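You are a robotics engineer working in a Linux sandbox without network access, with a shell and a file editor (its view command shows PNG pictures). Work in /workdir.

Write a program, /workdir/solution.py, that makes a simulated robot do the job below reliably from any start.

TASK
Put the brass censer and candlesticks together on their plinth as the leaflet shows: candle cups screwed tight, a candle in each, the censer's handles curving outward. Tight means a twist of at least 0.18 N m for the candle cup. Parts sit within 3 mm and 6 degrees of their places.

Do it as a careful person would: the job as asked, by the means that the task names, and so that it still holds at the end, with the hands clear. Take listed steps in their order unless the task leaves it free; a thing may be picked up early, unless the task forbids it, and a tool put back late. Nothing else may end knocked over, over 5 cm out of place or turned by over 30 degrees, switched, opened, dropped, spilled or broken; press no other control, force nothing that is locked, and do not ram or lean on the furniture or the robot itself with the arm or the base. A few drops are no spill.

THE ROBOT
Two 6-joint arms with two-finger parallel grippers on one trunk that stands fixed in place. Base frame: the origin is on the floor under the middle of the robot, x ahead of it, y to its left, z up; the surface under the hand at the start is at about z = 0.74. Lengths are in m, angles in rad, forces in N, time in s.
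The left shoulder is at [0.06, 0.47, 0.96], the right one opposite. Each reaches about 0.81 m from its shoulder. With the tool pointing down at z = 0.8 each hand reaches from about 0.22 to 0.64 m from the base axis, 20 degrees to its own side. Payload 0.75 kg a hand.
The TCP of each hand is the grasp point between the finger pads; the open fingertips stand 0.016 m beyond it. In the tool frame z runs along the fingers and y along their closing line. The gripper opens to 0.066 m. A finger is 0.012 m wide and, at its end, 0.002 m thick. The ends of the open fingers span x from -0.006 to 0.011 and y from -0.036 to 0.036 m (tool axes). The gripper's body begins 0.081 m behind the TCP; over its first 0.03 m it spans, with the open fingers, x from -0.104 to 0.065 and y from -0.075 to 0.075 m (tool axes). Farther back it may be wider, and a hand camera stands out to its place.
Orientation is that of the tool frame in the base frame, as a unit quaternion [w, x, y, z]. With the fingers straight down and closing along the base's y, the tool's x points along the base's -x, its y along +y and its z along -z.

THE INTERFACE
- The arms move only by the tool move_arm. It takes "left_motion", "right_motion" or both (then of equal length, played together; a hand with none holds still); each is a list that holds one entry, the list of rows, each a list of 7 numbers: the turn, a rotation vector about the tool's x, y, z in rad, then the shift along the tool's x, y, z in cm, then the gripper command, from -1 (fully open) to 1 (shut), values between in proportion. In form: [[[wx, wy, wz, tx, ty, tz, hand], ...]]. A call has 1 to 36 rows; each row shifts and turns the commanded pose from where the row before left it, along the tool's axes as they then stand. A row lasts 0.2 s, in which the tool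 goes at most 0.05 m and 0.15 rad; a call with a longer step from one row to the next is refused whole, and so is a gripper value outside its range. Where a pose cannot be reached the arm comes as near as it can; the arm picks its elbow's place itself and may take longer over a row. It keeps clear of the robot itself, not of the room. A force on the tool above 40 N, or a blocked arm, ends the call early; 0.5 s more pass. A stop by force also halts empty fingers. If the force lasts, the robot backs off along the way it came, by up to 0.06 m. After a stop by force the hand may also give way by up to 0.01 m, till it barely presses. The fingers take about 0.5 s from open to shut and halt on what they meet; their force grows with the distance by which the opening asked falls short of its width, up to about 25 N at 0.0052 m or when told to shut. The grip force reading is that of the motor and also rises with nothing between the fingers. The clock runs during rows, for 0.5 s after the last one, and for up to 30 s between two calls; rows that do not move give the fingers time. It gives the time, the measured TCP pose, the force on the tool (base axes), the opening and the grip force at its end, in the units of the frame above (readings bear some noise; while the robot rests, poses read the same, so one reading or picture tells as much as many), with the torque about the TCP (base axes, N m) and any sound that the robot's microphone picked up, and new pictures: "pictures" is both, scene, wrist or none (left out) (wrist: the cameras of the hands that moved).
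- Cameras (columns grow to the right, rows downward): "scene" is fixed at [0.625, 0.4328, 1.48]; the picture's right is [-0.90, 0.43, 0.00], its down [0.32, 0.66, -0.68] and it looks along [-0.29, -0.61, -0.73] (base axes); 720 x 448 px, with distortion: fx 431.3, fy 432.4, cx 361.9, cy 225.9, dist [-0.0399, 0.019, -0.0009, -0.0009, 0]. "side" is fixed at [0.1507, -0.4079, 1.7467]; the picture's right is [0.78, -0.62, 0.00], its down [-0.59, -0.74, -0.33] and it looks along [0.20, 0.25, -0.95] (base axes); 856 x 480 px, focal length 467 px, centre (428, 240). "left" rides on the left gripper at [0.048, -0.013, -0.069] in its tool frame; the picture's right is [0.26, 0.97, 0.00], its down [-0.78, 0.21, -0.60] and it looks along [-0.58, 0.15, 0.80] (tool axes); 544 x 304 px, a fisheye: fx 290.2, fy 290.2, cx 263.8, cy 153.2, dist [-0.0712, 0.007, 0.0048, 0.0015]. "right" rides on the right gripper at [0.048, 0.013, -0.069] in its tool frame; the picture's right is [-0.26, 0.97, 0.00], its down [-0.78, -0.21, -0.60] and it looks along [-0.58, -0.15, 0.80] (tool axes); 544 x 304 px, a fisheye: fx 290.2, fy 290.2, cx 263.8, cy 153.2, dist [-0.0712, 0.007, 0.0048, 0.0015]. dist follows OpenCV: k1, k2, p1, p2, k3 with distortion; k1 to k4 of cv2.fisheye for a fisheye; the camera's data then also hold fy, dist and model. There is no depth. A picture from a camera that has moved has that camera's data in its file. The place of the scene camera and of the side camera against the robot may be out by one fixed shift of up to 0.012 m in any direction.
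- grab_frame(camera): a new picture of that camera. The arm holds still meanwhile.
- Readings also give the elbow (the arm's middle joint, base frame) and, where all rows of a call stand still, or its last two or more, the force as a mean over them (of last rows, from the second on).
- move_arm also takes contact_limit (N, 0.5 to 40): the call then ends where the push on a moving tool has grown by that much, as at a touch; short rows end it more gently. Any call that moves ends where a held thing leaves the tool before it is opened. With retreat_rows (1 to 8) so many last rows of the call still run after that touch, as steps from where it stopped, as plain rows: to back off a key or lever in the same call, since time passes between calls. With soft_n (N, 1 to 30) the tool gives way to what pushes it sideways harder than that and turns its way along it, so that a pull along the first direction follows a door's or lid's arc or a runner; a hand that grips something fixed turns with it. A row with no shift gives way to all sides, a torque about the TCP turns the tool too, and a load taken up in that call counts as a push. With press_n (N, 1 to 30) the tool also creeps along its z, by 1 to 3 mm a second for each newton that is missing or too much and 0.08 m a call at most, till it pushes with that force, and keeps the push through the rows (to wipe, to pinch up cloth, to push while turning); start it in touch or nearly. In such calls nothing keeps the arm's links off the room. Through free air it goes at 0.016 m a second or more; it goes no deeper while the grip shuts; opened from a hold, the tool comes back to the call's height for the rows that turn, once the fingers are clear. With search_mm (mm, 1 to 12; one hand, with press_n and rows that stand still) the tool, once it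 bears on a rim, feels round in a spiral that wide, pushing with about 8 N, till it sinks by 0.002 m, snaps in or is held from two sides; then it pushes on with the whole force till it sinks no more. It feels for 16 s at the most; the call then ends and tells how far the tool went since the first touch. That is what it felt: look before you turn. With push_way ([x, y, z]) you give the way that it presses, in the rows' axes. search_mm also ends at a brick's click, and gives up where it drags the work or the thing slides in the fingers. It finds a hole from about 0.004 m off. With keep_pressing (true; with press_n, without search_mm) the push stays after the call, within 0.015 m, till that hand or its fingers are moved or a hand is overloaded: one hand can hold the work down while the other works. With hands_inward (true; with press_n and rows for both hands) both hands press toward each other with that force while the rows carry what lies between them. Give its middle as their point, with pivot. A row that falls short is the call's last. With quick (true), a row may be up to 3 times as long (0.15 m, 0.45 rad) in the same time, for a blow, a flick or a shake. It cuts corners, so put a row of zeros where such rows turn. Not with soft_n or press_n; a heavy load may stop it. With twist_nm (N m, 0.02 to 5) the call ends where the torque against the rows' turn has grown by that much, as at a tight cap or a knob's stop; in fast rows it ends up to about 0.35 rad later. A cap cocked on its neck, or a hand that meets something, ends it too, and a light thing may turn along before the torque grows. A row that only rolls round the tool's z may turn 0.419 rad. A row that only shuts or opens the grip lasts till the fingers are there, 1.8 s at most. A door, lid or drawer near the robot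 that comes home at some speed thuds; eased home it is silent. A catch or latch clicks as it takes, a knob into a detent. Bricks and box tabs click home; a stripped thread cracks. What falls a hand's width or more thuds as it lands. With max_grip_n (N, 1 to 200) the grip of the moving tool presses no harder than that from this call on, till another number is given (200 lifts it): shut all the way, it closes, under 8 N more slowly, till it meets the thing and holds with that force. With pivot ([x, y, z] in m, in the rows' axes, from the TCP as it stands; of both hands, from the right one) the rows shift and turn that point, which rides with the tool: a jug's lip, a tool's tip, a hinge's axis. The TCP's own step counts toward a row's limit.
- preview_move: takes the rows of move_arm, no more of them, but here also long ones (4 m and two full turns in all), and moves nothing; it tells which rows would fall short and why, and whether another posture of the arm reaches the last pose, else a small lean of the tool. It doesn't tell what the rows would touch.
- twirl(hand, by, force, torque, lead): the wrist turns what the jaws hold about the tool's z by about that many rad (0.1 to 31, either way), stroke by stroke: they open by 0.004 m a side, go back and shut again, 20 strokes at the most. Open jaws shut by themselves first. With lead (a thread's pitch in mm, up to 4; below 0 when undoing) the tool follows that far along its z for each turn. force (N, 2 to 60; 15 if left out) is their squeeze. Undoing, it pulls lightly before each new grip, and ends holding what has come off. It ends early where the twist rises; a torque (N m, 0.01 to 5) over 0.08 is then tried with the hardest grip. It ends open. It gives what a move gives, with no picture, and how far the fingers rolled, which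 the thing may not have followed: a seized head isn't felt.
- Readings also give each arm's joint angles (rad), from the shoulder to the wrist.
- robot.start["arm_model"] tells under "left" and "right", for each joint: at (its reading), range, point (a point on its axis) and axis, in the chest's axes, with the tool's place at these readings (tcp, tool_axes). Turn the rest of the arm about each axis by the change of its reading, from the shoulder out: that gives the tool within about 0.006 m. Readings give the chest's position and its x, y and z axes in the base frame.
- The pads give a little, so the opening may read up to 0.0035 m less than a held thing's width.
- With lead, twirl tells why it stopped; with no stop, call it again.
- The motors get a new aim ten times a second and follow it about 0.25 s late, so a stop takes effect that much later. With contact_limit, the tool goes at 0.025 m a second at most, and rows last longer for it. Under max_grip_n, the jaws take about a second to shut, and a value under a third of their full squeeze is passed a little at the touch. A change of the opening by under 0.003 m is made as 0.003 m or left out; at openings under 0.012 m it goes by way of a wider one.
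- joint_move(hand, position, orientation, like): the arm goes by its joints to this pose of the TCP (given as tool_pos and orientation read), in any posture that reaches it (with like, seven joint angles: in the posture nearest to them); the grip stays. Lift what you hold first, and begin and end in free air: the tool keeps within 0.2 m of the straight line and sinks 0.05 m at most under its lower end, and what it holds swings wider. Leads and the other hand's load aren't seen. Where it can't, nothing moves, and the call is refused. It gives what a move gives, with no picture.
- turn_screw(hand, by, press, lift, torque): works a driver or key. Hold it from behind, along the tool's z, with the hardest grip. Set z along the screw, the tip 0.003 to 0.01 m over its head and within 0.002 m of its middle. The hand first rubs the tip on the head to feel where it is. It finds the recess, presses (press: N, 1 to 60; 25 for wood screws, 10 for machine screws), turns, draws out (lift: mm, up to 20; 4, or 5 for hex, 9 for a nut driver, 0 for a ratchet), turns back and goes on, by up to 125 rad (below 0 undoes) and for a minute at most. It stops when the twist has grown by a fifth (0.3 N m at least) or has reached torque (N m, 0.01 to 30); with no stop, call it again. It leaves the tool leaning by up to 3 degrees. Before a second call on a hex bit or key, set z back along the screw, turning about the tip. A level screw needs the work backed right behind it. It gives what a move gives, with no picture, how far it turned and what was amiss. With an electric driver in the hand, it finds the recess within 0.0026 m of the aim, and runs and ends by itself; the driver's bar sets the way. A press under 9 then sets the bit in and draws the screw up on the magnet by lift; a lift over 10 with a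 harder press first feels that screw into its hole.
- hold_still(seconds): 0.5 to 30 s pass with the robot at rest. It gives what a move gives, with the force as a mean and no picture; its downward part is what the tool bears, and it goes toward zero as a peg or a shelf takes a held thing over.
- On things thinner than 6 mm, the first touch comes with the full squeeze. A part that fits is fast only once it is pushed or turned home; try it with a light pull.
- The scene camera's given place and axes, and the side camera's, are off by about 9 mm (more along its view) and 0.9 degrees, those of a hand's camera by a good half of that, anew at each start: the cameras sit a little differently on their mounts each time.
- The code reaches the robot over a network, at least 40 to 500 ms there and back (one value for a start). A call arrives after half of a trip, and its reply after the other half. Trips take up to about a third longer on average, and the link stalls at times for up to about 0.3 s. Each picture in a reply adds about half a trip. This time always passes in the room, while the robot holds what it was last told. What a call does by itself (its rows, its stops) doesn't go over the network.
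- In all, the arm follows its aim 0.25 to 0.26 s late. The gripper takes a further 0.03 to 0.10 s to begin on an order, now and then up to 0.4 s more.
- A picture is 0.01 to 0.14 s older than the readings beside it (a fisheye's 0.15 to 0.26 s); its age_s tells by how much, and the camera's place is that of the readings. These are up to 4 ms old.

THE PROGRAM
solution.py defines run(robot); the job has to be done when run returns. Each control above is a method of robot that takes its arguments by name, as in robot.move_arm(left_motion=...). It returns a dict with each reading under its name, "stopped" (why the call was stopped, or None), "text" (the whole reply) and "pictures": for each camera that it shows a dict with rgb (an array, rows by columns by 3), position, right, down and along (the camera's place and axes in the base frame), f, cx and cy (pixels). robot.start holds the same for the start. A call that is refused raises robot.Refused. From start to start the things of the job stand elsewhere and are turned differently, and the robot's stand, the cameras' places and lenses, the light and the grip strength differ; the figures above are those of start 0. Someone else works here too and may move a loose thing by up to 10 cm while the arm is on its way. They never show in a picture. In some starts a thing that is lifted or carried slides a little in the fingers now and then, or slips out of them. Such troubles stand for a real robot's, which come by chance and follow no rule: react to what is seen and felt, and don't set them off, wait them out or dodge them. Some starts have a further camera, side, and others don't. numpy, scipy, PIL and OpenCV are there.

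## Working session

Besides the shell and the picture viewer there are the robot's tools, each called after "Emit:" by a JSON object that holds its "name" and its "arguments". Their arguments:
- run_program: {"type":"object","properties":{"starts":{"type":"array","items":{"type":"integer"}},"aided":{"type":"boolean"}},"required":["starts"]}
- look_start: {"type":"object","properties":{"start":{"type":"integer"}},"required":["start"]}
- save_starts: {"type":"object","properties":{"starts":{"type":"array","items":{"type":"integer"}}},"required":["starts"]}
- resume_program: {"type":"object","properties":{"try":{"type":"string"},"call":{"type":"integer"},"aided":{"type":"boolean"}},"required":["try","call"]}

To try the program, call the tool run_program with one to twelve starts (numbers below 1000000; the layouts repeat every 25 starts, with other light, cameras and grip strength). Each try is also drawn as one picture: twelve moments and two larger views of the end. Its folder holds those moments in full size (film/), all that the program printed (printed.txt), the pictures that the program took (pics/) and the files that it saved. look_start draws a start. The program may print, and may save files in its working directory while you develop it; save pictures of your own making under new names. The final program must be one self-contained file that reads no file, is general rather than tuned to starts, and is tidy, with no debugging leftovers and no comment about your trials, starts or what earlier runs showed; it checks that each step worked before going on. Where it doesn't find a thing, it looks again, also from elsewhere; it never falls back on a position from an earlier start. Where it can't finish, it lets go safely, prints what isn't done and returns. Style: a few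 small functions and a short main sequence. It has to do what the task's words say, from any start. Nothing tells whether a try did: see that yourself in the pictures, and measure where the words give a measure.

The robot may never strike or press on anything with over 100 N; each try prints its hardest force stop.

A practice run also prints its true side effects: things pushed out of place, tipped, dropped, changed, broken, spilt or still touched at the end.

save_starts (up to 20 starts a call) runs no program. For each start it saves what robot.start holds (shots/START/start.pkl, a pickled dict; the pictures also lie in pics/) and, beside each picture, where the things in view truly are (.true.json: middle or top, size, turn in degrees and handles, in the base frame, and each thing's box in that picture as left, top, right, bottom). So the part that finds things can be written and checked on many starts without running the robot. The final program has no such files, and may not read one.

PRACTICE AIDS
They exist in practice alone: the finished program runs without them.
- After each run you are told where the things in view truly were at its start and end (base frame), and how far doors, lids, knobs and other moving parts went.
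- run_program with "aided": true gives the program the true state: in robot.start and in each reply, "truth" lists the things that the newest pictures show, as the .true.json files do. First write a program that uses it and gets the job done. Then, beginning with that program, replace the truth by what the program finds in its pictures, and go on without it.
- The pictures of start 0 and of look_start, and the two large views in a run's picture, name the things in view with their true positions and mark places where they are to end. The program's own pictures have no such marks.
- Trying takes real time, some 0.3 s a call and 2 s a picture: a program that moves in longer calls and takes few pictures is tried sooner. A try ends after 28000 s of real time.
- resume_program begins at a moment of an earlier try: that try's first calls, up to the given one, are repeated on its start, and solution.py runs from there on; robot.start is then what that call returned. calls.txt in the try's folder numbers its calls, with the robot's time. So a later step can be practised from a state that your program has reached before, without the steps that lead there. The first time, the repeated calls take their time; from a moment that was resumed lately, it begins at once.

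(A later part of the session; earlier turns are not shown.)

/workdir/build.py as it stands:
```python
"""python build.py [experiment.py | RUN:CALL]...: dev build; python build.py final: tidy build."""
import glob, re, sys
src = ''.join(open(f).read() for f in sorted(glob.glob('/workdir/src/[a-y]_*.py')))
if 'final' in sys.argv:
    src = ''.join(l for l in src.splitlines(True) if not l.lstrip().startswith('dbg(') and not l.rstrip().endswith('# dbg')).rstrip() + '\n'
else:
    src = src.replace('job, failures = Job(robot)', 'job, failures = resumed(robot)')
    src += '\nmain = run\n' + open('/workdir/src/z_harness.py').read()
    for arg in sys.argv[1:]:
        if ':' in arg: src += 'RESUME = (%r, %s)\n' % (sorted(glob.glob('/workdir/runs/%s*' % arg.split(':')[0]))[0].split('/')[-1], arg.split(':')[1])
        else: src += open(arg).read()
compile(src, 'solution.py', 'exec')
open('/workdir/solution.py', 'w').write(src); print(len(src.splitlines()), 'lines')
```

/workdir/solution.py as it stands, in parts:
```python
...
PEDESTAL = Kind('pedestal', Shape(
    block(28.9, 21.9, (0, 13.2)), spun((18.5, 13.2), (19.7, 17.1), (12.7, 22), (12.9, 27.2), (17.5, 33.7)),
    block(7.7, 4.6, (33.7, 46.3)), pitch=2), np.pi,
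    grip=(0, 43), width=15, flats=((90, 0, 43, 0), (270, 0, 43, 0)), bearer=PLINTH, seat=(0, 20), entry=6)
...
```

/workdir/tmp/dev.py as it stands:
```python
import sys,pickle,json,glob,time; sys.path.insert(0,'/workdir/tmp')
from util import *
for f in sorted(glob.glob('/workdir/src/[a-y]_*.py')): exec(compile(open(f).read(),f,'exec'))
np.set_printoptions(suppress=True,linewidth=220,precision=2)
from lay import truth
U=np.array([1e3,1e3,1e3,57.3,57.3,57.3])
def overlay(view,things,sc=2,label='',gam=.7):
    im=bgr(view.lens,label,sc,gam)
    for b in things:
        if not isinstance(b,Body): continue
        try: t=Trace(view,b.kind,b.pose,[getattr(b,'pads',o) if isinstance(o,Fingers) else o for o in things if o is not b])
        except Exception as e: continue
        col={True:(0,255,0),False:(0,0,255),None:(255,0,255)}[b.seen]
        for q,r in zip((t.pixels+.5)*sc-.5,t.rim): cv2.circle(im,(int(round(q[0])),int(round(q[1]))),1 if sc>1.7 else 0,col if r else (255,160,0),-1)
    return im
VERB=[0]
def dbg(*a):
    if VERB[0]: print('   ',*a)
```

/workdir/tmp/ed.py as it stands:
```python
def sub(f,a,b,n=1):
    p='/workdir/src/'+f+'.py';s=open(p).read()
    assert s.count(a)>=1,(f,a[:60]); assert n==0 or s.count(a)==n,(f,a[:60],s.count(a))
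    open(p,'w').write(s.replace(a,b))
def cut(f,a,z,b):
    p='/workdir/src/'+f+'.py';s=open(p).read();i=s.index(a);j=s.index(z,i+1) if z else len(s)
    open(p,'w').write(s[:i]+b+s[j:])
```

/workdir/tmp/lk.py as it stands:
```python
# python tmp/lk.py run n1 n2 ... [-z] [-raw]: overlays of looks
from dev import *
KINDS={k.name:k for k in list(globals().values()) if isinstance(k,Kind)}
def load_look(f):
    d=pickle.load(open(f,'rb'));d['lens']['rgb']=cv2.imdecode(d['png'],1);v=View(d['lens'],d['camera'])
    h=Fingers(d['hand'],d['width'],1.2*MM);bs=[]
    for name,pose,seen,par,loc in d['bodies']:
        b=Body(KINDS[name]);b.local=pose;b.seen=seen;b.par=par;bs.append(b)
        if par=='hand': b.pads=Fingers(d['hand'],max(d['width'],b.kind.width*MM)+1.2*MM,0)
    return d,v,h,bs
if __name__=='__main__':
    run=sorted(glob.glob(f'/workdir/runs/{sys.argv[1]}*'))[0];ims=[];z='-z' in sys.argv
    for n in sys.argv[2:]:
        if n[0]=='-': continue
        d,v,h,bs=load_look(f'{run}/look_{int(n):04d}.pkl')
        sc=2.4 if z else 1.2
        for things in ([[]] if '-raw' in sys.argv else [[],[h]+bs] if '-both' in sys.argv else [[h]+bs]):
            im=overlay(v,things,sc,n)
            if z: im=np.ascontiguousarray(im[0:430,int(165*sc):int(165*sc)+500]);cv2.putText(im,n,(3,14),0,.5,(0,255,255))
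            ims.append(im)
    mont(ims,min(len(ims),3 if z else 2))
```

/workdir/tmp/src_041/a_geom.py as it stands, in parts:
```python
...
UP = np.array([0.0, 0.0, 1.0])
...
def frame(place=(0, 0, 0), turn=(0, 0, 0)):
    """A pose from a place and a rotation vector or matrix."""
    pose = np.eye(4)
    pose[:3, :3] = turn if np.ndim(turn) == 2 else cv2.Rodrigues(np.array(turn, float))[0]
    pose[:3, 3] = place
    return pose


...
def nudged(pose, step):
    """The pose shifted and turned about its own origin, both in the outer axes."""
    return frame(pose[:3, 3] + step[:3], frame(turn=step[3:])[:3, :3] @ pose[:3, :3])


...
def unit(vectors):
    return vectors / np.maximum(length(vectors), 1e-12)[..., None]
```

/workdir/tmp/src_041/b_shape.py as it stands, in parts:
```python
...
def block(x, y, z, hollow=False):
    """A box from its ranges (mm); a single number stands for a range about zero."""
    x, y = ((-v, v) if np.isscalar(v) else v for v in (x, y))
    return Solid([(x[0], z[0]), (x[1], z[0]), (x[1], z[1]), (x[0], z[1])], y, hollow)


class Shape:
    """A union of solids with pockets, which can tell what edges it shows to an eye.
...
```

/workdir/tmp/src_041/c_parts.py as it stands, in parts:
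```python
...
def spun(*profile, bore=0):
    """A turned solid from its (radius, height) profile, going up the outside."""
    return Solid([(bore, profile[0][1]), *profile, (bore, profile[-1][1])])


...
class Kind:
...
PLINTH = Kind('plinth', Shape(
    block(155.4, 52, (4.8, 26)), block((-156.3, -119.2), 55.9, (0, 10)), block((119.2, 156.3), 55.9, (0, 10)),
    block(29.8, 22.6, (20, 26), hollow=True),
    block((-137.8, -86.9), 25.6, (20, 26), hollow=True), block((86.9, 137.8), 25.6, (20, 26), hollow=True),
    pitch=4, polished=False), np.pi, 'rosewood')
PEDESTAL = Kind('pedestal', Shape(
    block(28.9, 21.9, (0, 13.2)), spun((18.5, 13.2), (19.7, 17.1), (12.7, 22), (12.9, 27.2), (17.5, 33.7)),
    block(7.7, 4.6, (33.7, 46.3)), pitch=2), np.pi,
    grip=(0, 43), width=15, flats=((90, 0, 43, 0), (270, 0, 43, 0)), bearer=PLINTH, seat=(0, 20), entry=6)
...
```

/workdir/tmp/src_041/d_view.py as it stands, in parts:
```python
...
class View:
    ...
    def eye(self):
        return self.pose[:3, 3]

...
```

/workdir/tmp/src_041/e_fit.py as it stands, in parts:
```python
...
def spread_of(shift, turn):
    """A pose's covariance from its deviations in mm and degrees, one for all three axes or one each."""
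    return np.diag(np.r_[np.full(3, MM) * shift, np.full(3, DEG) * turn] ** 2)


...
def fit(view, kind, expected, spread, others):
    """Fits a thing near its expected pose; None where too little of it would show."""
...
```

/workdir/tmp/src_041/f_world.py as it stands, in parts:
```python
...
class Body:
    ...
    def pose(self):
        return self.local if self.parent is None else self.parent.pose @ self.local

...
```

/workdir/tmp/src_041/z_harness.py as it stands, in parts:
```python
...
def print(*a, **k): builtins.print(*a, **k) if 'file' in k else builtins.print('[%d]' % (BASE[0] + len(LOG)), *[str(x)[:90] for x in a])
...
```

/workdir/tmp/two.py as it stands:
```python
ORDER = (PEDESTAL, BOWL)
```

```bash
cd /workdir/tmp; cat > ped.py <<'EOF'
from lk import *
import re
from multiprocessing import Pool
S=[]
for run in [r for r in sorted(glob.glob('/workdir/runs/0[23]*')) if int(r.split('/')[-1][:3])>=27]:
    try: txt=open(run+'/dbg.txt').read()
    except: continue
    for m in re.finditer(r'\[(\d+)\] left pedestal True \[(.*?)\] ([\d.]+)',txt):
        n=int(m[1])
        if float(m[3])>2.4 or '[%d] TROUBLE'%n in txt: continue
        try: S.append([load_look(run+'/look_%04d.pkl'%k) for k in (n-4,n-2,n)])
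        except FileNotFoundError: pass
S=S[::2]
def model(a=28.9,b=21.9,h=13.2,r=1,t=(7.7,4.6),zt=46.3,zc=33.7):
    return Kind('pedestal',Shape(block(a,b,(0,h)),spun((18.5*r,h),(19.7*r,17.1),(12.7*r,22),(12.9*r,27.2),(17.5*r,zc)),block(*t,(zc,zt)),pitch=2),np.pi,width=15)
def test(kw):
    K=model(**kw);out=[[],[],[]]
    for looks in S:
        for i,(d,v,h,bs) in enumerate(looks):
            b=[b for b in bs if b.kind is PEDESTAL][0];P=[b for b in bs if b.kind is PLINTH][0]
            seat=P.pose@frame(UP*.02);start=nudged(b.pose,np.r_[(seat[:3,3]-b.place)/2,0,0,0])
            fd=fit(v,K,start,spread_of(2,.5),[getattr(b,'pads',h)]+[o for o in bs if o is not b])
            if fd:
                x=unit(h.pose[:3,0]*[1,1,0]);R=np.array([x,np.cross(UP,x),UP]);out[i].append(np.r_[R@(fd.pose[:3,3]-seat[:3,3])*1000,fd.met*100])
    return str(kw)+'\n    '+'  '.join(str(np.median(o,0).round(1)) for o in out)
if __name__=='__main__':
    print(len(S))
    V=eval(sys.argv[1])
    for s in Pool(2).map(test,V): print(s)
EOF
time python ped.py "[{},dict(a=28.5,b=21.5),dict(a=28.5),dict(b=21.5),dict(a=28,b=21),dict(h=14),dict(h=12.4),dict(r=.97),dict(r=1.03),dict(t=(7.5,4.5)),dict(zt=46),dict(zc=34.2),dict(a=28.5,b=21.5,h=14)]"
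```

```text
24
{}
    [-0.8  0.6 -1.3 73.3]  [-1.4  0.6 -1.9 74.1]  [-1.3  0.5 -2.2 75.1]
{'a': 28.5, 'b': 21.5}
    [-0.6  0.7 -1.2 71.1]  [-1.3  0.6 -1.7 72.4]  [-1.3  0.5 -2.2 74. ]
{'a': 28.5}
    [-0.9  0.6 -1.1 71.7]  [-1.2  0.7 -1.8 72.8]  [-1.1  0.5 -2.2 74.8]
{'b': 21.5}
    [-0.8  0.6 -1.3 72.5]  [-1.4  0.6 -1.8 73.6]  [-1.6  0.5 -2.3 75.1]
{'a': 28, 'b': 21}
    [-0.5  0.6 -1.2 68.5]  [-1.   0.9 -1.7 69.3]  [-1.3  0.6 -2.  72.8]
{'h': 14}
    [-0.9  0.5 -1.4 72.9]  [-1.4  0.6 -1.8 74.2]  [-1.2  0.4 -2.5 75.3]
{'h': 12.4}
    [-1.   0.7 -1.4 72.9]  [-1.4  0.7 -2.  73.6]  [-1.4  0.5 -2.2 75. ]
{'r': 0.97}
    [-0.4  0.4  0.7 72.9]  [-0.7  0.3 -0.  74.2]  [-0.6  0.2  0.3 76. ]
{'r': 1.03}
    [-1.7  0.9 -3.  71.5]  [-2.3  1.1 -4.2 72.4]  [-2.3  0.8 -5.4 73.6]
{'t': (7.5, 4.5)}
    [-0.8  0.6 -1.1 73.4]  [-1.3  0.6 -1.8 74.2]  [-1.3  0.5 -2.1 75.2]
{'zt': 46}
    [-0.8  0.6 -1.2 73.4]  [-1.3  0.6 -1.8 73.9]  [-1.3  0.5 -2.2 74.9]
{'zc': 34.2}
    [-0.9  0.6 -1.7 73.2]  [-1.4  0.7 -2.3 74.2]  [-1.4  0.5 -2.6 75.3]
{'a': 28.5, 'b': 21.5, 'h': 14}
    [-0.6  0.5 -1.3 71.3]  [-1.4  0.6 -1.8 72.7]  [-1.2  0.5 -2.4 74.2]
real	0m20.629s
user	0m34.065s
sys	0m1.246s
```

```bash
cd /workdir/tmp; cat > ped2.py <<'EOF'
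import ped
from ped import *
def model2(p):
    a,b,h,r1,r2,z2,r3,z3,r4,z4,r5,zc,ta,tb,zt=p
    return Kind('pedestal',Shape(block(a,b,(0,h)),spun((r1,h),(r2,z2),(r3,z3),(r4,z4),(r5,zc)),block(ta,tb,(zc,zt)),pitch=2),np.pi,width=15)
def ev(p):
    K=model2(p);out=[[],[],[]]
    for looks in S:
        for i,(d,v,h,bs) in enumerate(looks):
            b=[b for b in bs if b.kind is PEDESTAL][0];P=[b for b in bs if b.kind is PLINTH][0]
            seat=P.pose@frame(UP*.02);start=nudged(b.pose,np.r_[(seat[:3,3]-b.place)*.7,0,0,0])
            fd=fit(v,K,start,spread_of(2,.5),[getattr(b,'pads',h)]+[o for o in bs if o is not b])
            if fd:
                x=unit(h.pose[:3,0]*[1,1,0]);R=np.array([x,np.cross(UP,x),UP]);out[i].append(np.r_[R@(fd.pose[:3,3]-seat[:3,3])*1000,fd.met*100])
    m=np.array([np.r_[np.median(o,0)[:3],np.mean(o,0)[3]] for o in out])
    return m[:,3].mean()-1.0*((m[:,:3]-[0,0,.4])**2*[1,1,.4]).sum(1).mean(),m
if __name__=='__main__':
    p=np.array([28.9,21.9,13.2,18,19.1,17.1,12.3,22,12.5,27.2,17,33.7,7.7,4.6,46.3]);pool=Pool(2);best,m=ev(p);print(best,m.round(1).tolist())
    for step in (.5,.5,.3,.2):
        for i in range(14):
            k=step*(2 if i in (2,5,7,9) else .6 if i in (0,1,12,13) else 1)
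            c=[p+s*k*np.eye(15)[i] for s in (-1,1)]
            for q,(sc,mm) in zip(c,pool.map(ev,c)):
                if sc>best+.04: best,m,p=sc,mm,q
        print(round(best,2),p.round(1).tolist(),m.round(1).tolist(),flush=True)
EOF
time python ped2.py
```

```text
73.3870106431748 [[-0.4, 0.4, 0.7, 72.5], [-0.7, 0.3, -0.0, 73.7], [-0.6, 0.2, 0.4, 75.5]]
74.54 [28.6, 21.9, 13.2, 18.0, 19.1, 18.1, 12.3, 22.0, 12.5, 27.2, 17.0, 33.7, 7.4, 4.3, 46.3] [[-0.3, 0.3, 1.0, 73.9], [-0.7, 0.3, 0.3, 74.8], [-0.4, 0.1, 1.1, 76.2]]
74.66 [28.6, 21.6, 13.2, 17.5, 19.1, 18.1, 12.3, 22.0, 12.5, 27.2, 17.0, 33.7, 7.4, 4.3, 46.3] [[0.0, 0.3, 1.1, 73.9], [-0.4, 0.2, 0.4, 74.7], [-0.3, 0.2, 1.1, 76.1]]
74.66 [28.6, 21.6, 13.2, 17.5, 19.1, 18.1, 12.3, 22.0, 12.5, 27.2, 17.0, 33.7, 7.4, 4.3, 46.3] [[0.0, 0.3, 1.1, 73.9], [-0.4, 0.2, 0.4, 74.7], [-0.3, 0.2, 1.1, 76.1]]
74.78 [28.6, 21.6, 13.2, 17.5, 19.1, 18.1, 12.3, 22.4, 12.5, 27.2, 17.2, 33.7, 7.4, 4.3, 46.3] [[0.0, 0.3, 0.8, 74.1], [-0.4, 0.3, 0.1, 74.7], [-0.4, 0.2, 0.5, 76.2]]
real	2m23.471s
user	4m16.674s
sys	0m0.934s
```

```bash
cd /workdir/tmp; cat > p.py <<'EOF'
from ed import *
sub('c_parts', '''    block(28.9, 21.9, (0, 13.2)), spun((18.5, 13.2), (19.7, 17.1), (12.7, 22), (12.9, 27.2), (17.5, 33.7)),
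    block(7.7, 4.6, (33.7, 46.3)), pitch=2), np.pi,''', '''    block(28.6, 21.6, (0, 13.2)), spun((17.5, 13.2), (19.1, 18.1), (12.3, 22.4), (12.5, 27.2), (17.2, 33.7)),
    block(7.4, 4.3, (33.7, 46.3)), pitch=2), np.pi,''')
EOF
python p.py; cd ..; python build.py tmp/two.py
```

```text
2187 lines
```

Emit:
{"name": "run_program", "arguments": {"starts": [237,239,243,216,221,144]}}

```text
start 237: the program ran to its end; ended at 378 s after 193 calls; force stops 0; side effects: none; picture: runs/042_start237/film.png
truly, at the start (base frame, m): rosewood plinth middle [0.478, -0.214, 0.753], turned -71.0 degrees; candlestick foot middle [0.326, 0.185, 0.796], turned -93.0 degrees; candlestick stem middle [0.502, 0.2, 0.772], turned -93.0 degrees; drip pan middle [0.409, 0.181, 0.75], turned -93.0 degrees; red candle middle [0.547, 0.148, 0.777], turned -93.0 degrees; candlestick foot middle [0.32, 0.076, 0.796], turned -93.0 degrees; candlestick stem middle [0.493, 0.041, 0.772], turned -93.0 degrees; drip pan middle [0.403, 0.071, 0.75], turned -93.0 degrees; red candle middle [0.544, 0.088, 0.777], turned -93.0 degrees; censer pedestal middle [0.315, -0.516, 0.767], turned 174.0 degrees; censer bowl middle [0.394, -0.618, 0.769], turned -166.0 degrees; censer handle middle [0.415, -0.467, 0.776], turned -85.0 degrees; censer handle middle [0.474, -0.462, 0.776], turned -85.0 degrees; censer lid middle [0.524, -0.486, 0.765], turned 178.0 degrees; lotus bud finial middle [0.518, -0.621, 0.76], turned 14.0 degrees; candle cup middle [0.484, 0.146, 0.758], turned -93.0 degrees
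truly, at the end (base frame, m): rosewood plinth middle [0.478, -0.214, 0.753], turned -71.0 degrees; candlestick foot middle [0.326, 0.185, 0.796], turned -93.0 degrees; candlestick stem middle [0.502, 0.2, 0.772], turned -93.0 degrees; drip pan middle [0.409, 0.181, 0.75], turned -93.0 degrees; red candle middle [0.547, 0.148, 0.777], turned -93.0 degrees; candlestick foot middle [0.32, 0.076, 0.796], turned -93.0 degrees; candlestick stem middle [0.493, 0.041, 0.772], turned -93.0 degrees; drip pan middle [0.403, 0.071, 0.75], turned -93.0 degrees; red candle middle [0.544, 0.088, 0.777], turned -93.0 degrees; censer pedestal middle [0.478, -0.214, 0.783], turned -71.0 degrees; censer bowl middle [0.478, -0.214, 0.819], turned -71.0 degrees; censer handle middle [0.415, -0.467, 0.776], turned -85.0 degrees; censer handle middle [0.474, -0.462, 0.776], turned -85.0 degrees; censer lid middle [0.524, -0.486, 0.765], turned 178.0 degrees; lotus bud finial middle [0.518, -0.621, 0.76], turned 14.0 degrees; candle cup middle [0.484, 0.146, 0.758], turned -93.0 degrees
[193] real 333 s, cpu 12 s, calls 193

start 239: the program ran to its end; ended at 395 s after 200 calls; force stops 0; side effects: none; picture: runs/042_start239/film.png
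truly, at the start (base frame, m): rosewood plinth middle [0.468, -0.211, 0.753], turned -149.0 degrees; candlestick foot middle [0.325, 0.165, 0.796], turned -90.0 degrees; candlestick stem middle [0.5, 0.19, 0.772], turned -90.0 degrees; drip pan middle [0.408, 0.165, 0.75], turned -90.0 degrees; red candle middle [0.548, 0.14, 0.777], turned -90.0 degrees; candlestick foot middle [0.325, 0.055, 0.796], turned -90.0 degrees; candlestick stem middle [0.5, 0.03, 0.772], turned -90.0 degrees; drip pan middle [0.408, 0.055, 0.75], turned -90.0 degrees; red candle middle [0.548, 0.08, 0.777], turned -90.0 degrees; censer pedestal middle [0.33, -0.455, 0.767], turned -90.0 degrees; censer bowl middle [0.4, -0.55, 0.769], turned -90.0 degrees; censer handle middle [0.42, -0.448, 0.776], turned -90.0 degrees; censer handle middle [0.48, -0.448, 0.776], turned -90.0 degrees; censer lid middle [0.492, -0.524, 0.765], turned -157.0 degrees; lotus bud finial middle [0.307, -0.6, 0.76], turned 9.0 degrees; candle cup middle [0.485, 0.135, 0.758], turned -90.0 degrees
truly, at the end (base frame, m): rosewood plinth middle [0.467, -0.211, 0.753], turned -149.0 degrees; candlestick foot middle [0.325, 0.165, 0.796], turned -90.0 degrees; candlestick stem middle [0.5, 0.19, 0.772], turned -90.0 degrees; drip pan middle [0.408, 0.165, 0.75], turned -90.0 degrees; red candle middle [0.548, 0.14, 0.777], turned -90.0 degrees; candlestick foot middle [0.325, 0.055, 0.796], turned -90.0 degrees; candlestick stem middle [0.5, 0.03, 0.772], turned -90.0 degrees; drip pan middle [0.408, 0.055, 0.75], turned -90.0 degrees; red candle middle [0.548, 0.08, 0.777], turned -90.0 degrees; censer pedestal middle [0.467, -0.211, 0.783], turned -149.0 degrees; censer bowl middle [0.466, -0.211, 0.819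], turned 31.0 degrees; censer handle middle [0.42, -0.448, 0.776], turned -90.0 degrees; censer handle middle [0.48, -0.448, 0.776], turned -90.0 degrees; censer lid middle [0.492, -0.524, 0.765], turned -157.0 degrees; lotus bud finial middle [0.307, -0.6, 0.76], turned 9.0 degrees; candle cup middle [0.485, 0.135, 0.758], turned -90.0 degrees
[200] real 367 s, cpu 14 s, calls 200

start 243: the program ran to its end; ended at 439 s after 215 calls; force stops 0; side effects: none; picture: runs/042_start243/film.png
truly, at the start (base frame, m): rosewood plinth middle [0.418, -0.233, 0.753], turned -37.0 degrees; candlestick foot middle [0.275, 0.115, 0.796], turned -90.0 degrees; candlestick stem middle [0.45, 0.14, 0.772], turned -90.0 degrees; drip pan middle [0.358, 0.115, 0.75], turned -90.0 degrees; red candle middle [0.498, 0.09, 0.777], turned -90.0 degrees; candlestick foot middle [0.275, 0.005, 0.796], turned -90.0 degrees; candlestick stem middle [0.45, -0.02, 0.772], turned -90.0 degrees; drip pan middle [0.358, 0.005, 0.75], turned -90.0 degrees; red candle middle [0.498, 0.03, 0.777], turned -90.0 degrees; censer pedestal middle [0.28, -0.505, 0.767], turned -90.0 degrees; censer bowl middle [0.367, -0.632, 0.769], turned 179.0 degrees; censer handle middle [0.37, -0.498, 0.776], turned -90.0 degrees; censer handle middle [0.43, -0.498, 0.776], turned -90.0 degrees; censer lid middle [0.455, -0.6, 0.765], turned -90.0 degrees; lotus bud finial middle [0.455, -0.666, 0.76], turned 80.0 degrees; candle cup middle [0.435, 0.085, 0.758], turned -90.0 degrees
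truly, at the end (base frame, m): rosewood plinth middle [0.417, -0.234, 0.753], turned -37.0 degrees; candlestick foot middle [0.275, 0.115, 0.796], turned -90.0 degrees; candlestick stem middle [0.45, 0.14, 0.772], turned -90.0 degrees; drip pan middle [0.358, 0.115, 0.75], turned -90.0 degrees; red candle middle [0.498, 0.09, 0.777], turned -90.0 degrees; candlestick foot middle [0.275, 0.005, 0.796], turned -90.0 degrees; candlestick stem middle [0.45, -0.02, 0.772], turned -90.0 degrees; drip pan middle [0.358, 0.005, 0.75], turned -90.0 degrees; red candle middle [0.498, 0.03, 0.777], turned -90.0 degrees; censer pedestal middle [0.416, -0.234, 0.783], turned -37.0 degrees; censer bowl middle [0.416, -0.234, 0.819], turned -37.0 degrees; censer handle middle [0.37, -0.498, 0.776], turned -90.0 degrees; censer handle middle [0.43, -0.498, 0.776], turned -90.0 degrees; censer lid middle [0.455, -0.6, 0.765], turned -90.0 degrees; lotus bud finial middle [0.455, -0.666, 0.76], turned 80.0 degrees; candle cup middle [0.435, 0.085, 0.758], turned -90.0 degrees
[215] real 384 s, cpu 14 s, calls 215

start 216: the program ran to its end; ended at 395 s after 226 calls; force stops 0; side effects: none; picture: runs/042_start216/film.png
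truly, at the start (base frame, m): rosewood plinth middle [0.44, -0.195, 0.753], turned 147.0 degrees; candlestick foot middle [0.325, 0.165, 0.796], turned -90.0 degrees; candlestick stem middle [0.5, 0.19, 0.772], turned -90.0 degrees; drip pan middle [0.408, 0.165, 0.75], turned -90.0 degrees; red candle middle [0.548, 0.14, 0.777], turned -90.0 degrees; candlestick foot middle [0.325, 0.055, 0.796], turned -90.0 degrees; candlestick stem middle [0.5, 0.03, 0.772], turned -90.0 degrees; drip pan middle [0.408, 0.055, 0.75], turned -90.0 degrees; red candle middle [0.548, 0.08, 0.777], turned -90.0 degrees; censer pedestal middle [0.33, -0.455, 0.767], turned -90.0 degrees; censer bowl middle [0.4, -0.55, 0.769], turned -90.0 degrees; censer handle middle [0.42, -0.448, 0.776], turned -90.0 degrees; censer handle middle [0.48, -0.448, 0.776], turned -90.0 degrees; censer lid middle [0.484, -0.589, 0.765], turned -178.0 degrees; lotus bud finial middle [0.337, -0.612, 0.76], turned 80.0 degrees; candle cup middle [0.485, 0.135, 0.758], turned -90.0 degrees
truly, at the end (base frame, m): rosewood plinth middle [0.44, -0.195, 0.753], turned 147.0 degrees; candlestick foot middle [0.325, 0.165, 0.796], turned -90.0 degrees; candlestick stem middle [0.5, 0.19, 0.772], turned -90.0 degrees; drip pan middle [0.408, 0.165, 0.75], turned -90.0 degrees; red candle middle [0.548, 0.14, 0.777], turned -90.0 degrees; candlestick foot middle [0.325, 0.055, 0.796], turned -90.0 degrees; candlestick stem middle [0.5, 0.03, 0.772], turned -90.0 degrees; drip pan middle [0.408, 0.055, 0.75], turned -90.0 degrees; red candle middle [0.548, 0.08, 0.777], turned -90.0 degrees; censer pedestal middle [0.439, -0.195, 0.783], turned -33.0 degrees; censer bowl middle [0.439, -0.195, 0.819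], turned -33.0 degrees; censer handle middle [0.42, -0.448, 0.776], turned -90.0 degrees; censer handle middle [0.48, -0.448, 0.776], turned -90.0 degrees; censer lid middle [0.484, -0.589, 0.765], turned -178.0 degrees; lotus bud finial middle [0.337, -0.612, 0.76], turned 80.0 degrees; candle cup middle [0.485, 0.135, 0.758], turned -90.0 degrees
[226] real 373 s, cpu 13 s, calls 226

start 221: the program ran to its end; ended at 502 s after 231 calls; force stops 0; side effects: none; picture: runs/042_start221/film.png
truly, at the start (base frame, m): rosewood plinth middle [0.471, -0.197, 0.753], turned -44.0 degrees; candlestick foot middle [0.325, 0.165, 0.796], turned -90.0 degrees; candlestick stem middle [0.5, 0.19, 0.772], turned -90.0 degrees; drip pan middle [0.408, 0.165, 0.75], turned -90.0 degrees; red candle middle [0.548, 0.14, 0.777], turned -90.0 degrees; candlestick foot middle [0.325, 0.055, 0.796], turned -90.0 degrees; candlestick stem middle [0.5, 0.03, 0.772], turned -90.0 degrees; drip pan middle [0.408, 0.055, 0.75], turned -90.0 degrees; red candle middle [0.548, 0.08, 0.777], turned -90.0 degrees; censer pedestal middle [0.306, -0.502, 0.767], turned 170.0 degrees; censer bowl middle [0.384, -0.553, 0.769], turned -95.0 degrees; censer handle middle [0.412, -0.453, 0.776], turned -95.0 degrees; censer handle middle [0.472, -0.459, 0.776], turned -95.0 degrees; censer lid middle [0.496, -0.604, 0.765], turned 89.0 degrees; lotus bud finial middle [0.304, -0.595, 0.76], turned -48.0 degrees; candle cup middle [0.485, 0.135, 0.758], turned -90.0 degrees
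truly, at the end (base frame, m): rosewood plinth middle [0.471, -0.197, 0.753], turned -44.0 degrees; candlestick foot middle [0.325, 0.165, 0.796], turned -90.0 degrees; candlestick stem middle [0.5, 0.19, 0.772], turned -90.0 degrees; drip pan middle [0.408, 0.165, 0.75], turned -90.0 degrees; red candle middle [0.548, 0.14, 0.777], turned -90.0 degrees; candlestick foot middle [0.325, 0.055, 0.796], turned -90.0 degrees; candlestick stem middle [0.5, 0.03, 0.772], turned -90.0 degrees; drip pan middle [0.408, 0.055, 0.75], turned -90.0 degrees; red candle middle [0.548, 0.08, 0.777], turned -90.0 degrees; censer pedestal middle [0.47, -0.197, 0.783], turned 136.0 degrees; censer bowl middle [0.47, -0.196, 0.819], turned -45.0 degrees; censer handle middle [0.412, -0.454, 0.776], turned -95.0 degrees; censer handle middle [0.472, -0.459, 0.776], turned -95.0 degrees; censer lid middle [0.496, -0.604, 0.765], turned 89.0 degrees; lotus bud finial middle [0.304, -0.595, 0.76], turned -48.0 degrees; candle cup middle [0.485, 0.135, 0.758], turned -90.0 degrees
[231] real 449 s, cpu 14 s, calls 231

start 144: the program ran to its end; ended at 431 s after 222 calls; force stops 0; side effects: none; picture: runs/042_start144/film.png
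truly, at the start (base frame, m): rosewood plinth middle [0.339, -0.187, 0.753], turned -91.0 degrees; candlestick foot middle [0.325, 0.165, 0.796], turned -90.0 degrees; candlestick stem middle [0.5, 0.19, 0.772], turned -90.0 degrees; drip pan middle [0.408, 0.165, 0.75], turned -90.0 degrees; red candle middle [0.548, 0.14, 0.777], turned -90.0 degrees; candlestick foot middle [0.325, 0.055, 0.796], turned -90.0 degrees; candlestick stem middle [0.5, 0.03, 0.772], turned -90.0 degrees; drip pan middle [0.408, 0.055, 0.75], turned -90.0 degrees; red candle middle [0.548, 0.08, 0.777], turned -90.0 degrees; censer pedestal middle [0.529, -0.468, 0.767], turned -87.0 degrees; censer bowl middle [0.398, -0.566, 0.769], turned -7.0 degrees; censer handle middle [0.42, -0.448, 0.776], turned -90.0 degrees; censer handle middle [0.48, -0.448, 0.776], turned -90.0 degrees; censer lid middle [0.505, -0.55, 0.765], turned -90.0 degrees; lotus bud finial middle [0.304, -0.53, 0.76], turned 0.0 degrees; candle cup middle [0.485, 0.135, 0.758], turned -90.0 degrees
truly, at the end (base frame, m): rosewood plinth middle [0.338, -0.188, 0.753], turned -91.0 degrees; candlestick foot middle [0.325, 0.165, 0.796], turned -90.0 degrees; candlestick stem middle [0.5, 0.19, 0.772], turned -90.0 degrees; drip pan middle [0.408, 0.165, 0.75], turned -90.0 degrees; red candle middle [0.548, 0.14, 0.777], turned -90.0 degrees; candlestick foot middle [0.325, 0.055, 0.796], turned -90.0 degrees; candlestick stem middle [0.5, 0.03, 0.772], turned -90.0 degrees; drip pan middle [0.408, 0.055, 0.75], turned -90.0 degrees; red candle middle [0.548, 0.08, 0.777], turned -90.0 degrees; censer pedestal middle [0.338, -0.188, 0.783], turned -91.0 degrees; censer bowl middle [0.338, -0.188, 0.819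], turned 89.0 degrees; censer handle middle [0.42, -0.448, 0.776], turned -90.0 degrees; censer handle middle [0.48, -0.448, 0.776], turned -90.0 degrees; censer lid middle [0.505, -0.55, 0.765], turned -90.0 degrees; lotus bud finial middle [0.304, -0.53, 0.76], turned 0.0 degrees; candle cup middle [0.485, 0.135, 0.758], turned -90.0 degrees
[222] real 381 s, cpu 14 s, calls 222
```

```bash
cd /workdir; grep -E "lowered|left |TROUBLE" runs/042_*/dbg.txt | cut -c10-140
```

```text
start144/dbg.txt:[166] lowered pedestal 0 [-0.12 -0.56 -0.32 -0.58  0.06 -0.18]
start144/dbg.txt:[170] left pedestal True [ 0.21 -0.19  0.42] 0.6
start144/dbg.txt:[209] lowered bowl 0 [-0.85 -1.45  0.47  0.64 -0.51 -0.02]
start144/dbg.txt:[213] left bowl True [-0.94 -1.24  0.29] 0.2
start216/dbg.txt:[141] lowered pedestal 0 [-0.22  0.3   3.24  0.44 -0.12  0.15]
start216/dbg.txt:[153] lowered pedestal 1 [ 0.93  0.26  4.69  0.81 -0.05 -0.04]
start216/dbg.txt:[169] lowered pedestal 2 [ 0.49  0.26  0.66  1.17 -0.01 -0.04]
start216/dbg.txt:[173] left pedestal True [ 0.23 -0.14  0.92] 0.9
start216/dbg.txt:[213] lowered bowl 0 [-1.19 -1.25  1.12  0.04  0.02 -0.04]
start216/dbg.txt:[217] left bowl True [-0.48 -1.02  0.61] 0.5
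start221/dbg.txt:[148] lowered pedestal 0 [-1.9  -1.14  5.6  -0.55  0.64  0.04]
start221/dbg.txt:[160] lowered pedestal 1 [-1.27 -0.06  5.39 -0.22  0.34  0.09]
start221/dbg.txt:[177] lowered pedestal 2 [ 0.61 -0.16  0.33  0.32 -0.66  0.09]
start221/dbg.txt:[181] left pedestal True [0.5  0.2  1.34] 1.6
start221/dbg.txt:[218] lowered bowl 0 [-0.55  0.18 -0.43 -0.14  0.35 -0.2 ]
start221/dbg.txt:[222] left bowl True [-0.33  0.38 -0.66] 0.8
start237/dbg.txt:[140] lowered pedestal 0 [ 0.22  0.   -0.04 -0.29  0.81  0.02]
start237/dbg.txt:[144] left pedestal True [ 0.43  0.01 -0.05] 0.3
start237/dbg.txt:[180] lowered bowl 0 [-0.98 -0.21 -0.28 -0.03  0.01  0.76]
start237/dbg.txt:[184] left bowl True [-0.81 -0.12 -0.18] 0.2
start239/dbg.txt:[135] lowered pedestal 0 [-0.54 -0.26  0.88 -0.21  0.05  0.12]
start239/dbg.txt:[139] left pedestal True [-0.15 -0.15  0.21] 0.4
start239/dbg.txt:[174] lowered bowl 0 [-0.51  0.27 10.76 -0.07 -0.14 -0.23]
start239/dbg.txt:[187] lowered bowl 1 [ 0.18  0.33  0.25  0.08  0.11 -0.07]
start239/dbg.txt:[191] left bowl True [0.26 0.54 0.19] 0.1
start243/dbg.txt:[161] lowered pedestal 0 [-0.17 -0.46  0.87  0.11  0.49 -0.26]
start243/dbg.txt:[165] left pedestal True [ 0.37 -0.29  1.23] 0.6
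start243/dbg.txt:[202] lowered bowl 0 [-0.86 -0.45 -2.83  0.1   0.35 -0.1 ]
start243/dbg.txt:[206] left bowl True [-0.79 -0.53 -3.04] 0.4
```

```bash
cd /workdir; python build.py final; grep -n -E "dbg|open\(|pickle|savez|PRACT" solution.py; awk 'length>120' solution.py | wc -l; diff solution.py tmp/final_041.py; cp solution.py tmp/final_043.py; rm -rf tmp/src_043; cp -r src tmp/src_043
```

```text
2105 lines
0
259,260c259,260
<     block(28.6, 21.6, (0, 13.2)), spun((17.5, 13.2), (19.1, 18.1), (12.3, 22.4), (12.5, 27.2), (17.2, 33.7)),
<     block(7.4, 4.3, (33.7, 46.3)), pitch=2), np.pi,
---
>     block(28.9, 21.9, (0, 13.2)), spun((18.5, 13.2), (19.7, 17.1), (12.7, 22), (12.9, 27.2), (17.5, 33.7)),
>     block(7.7, 4.6, (33.7, 46.3)), pitch=2), np.pi,
```

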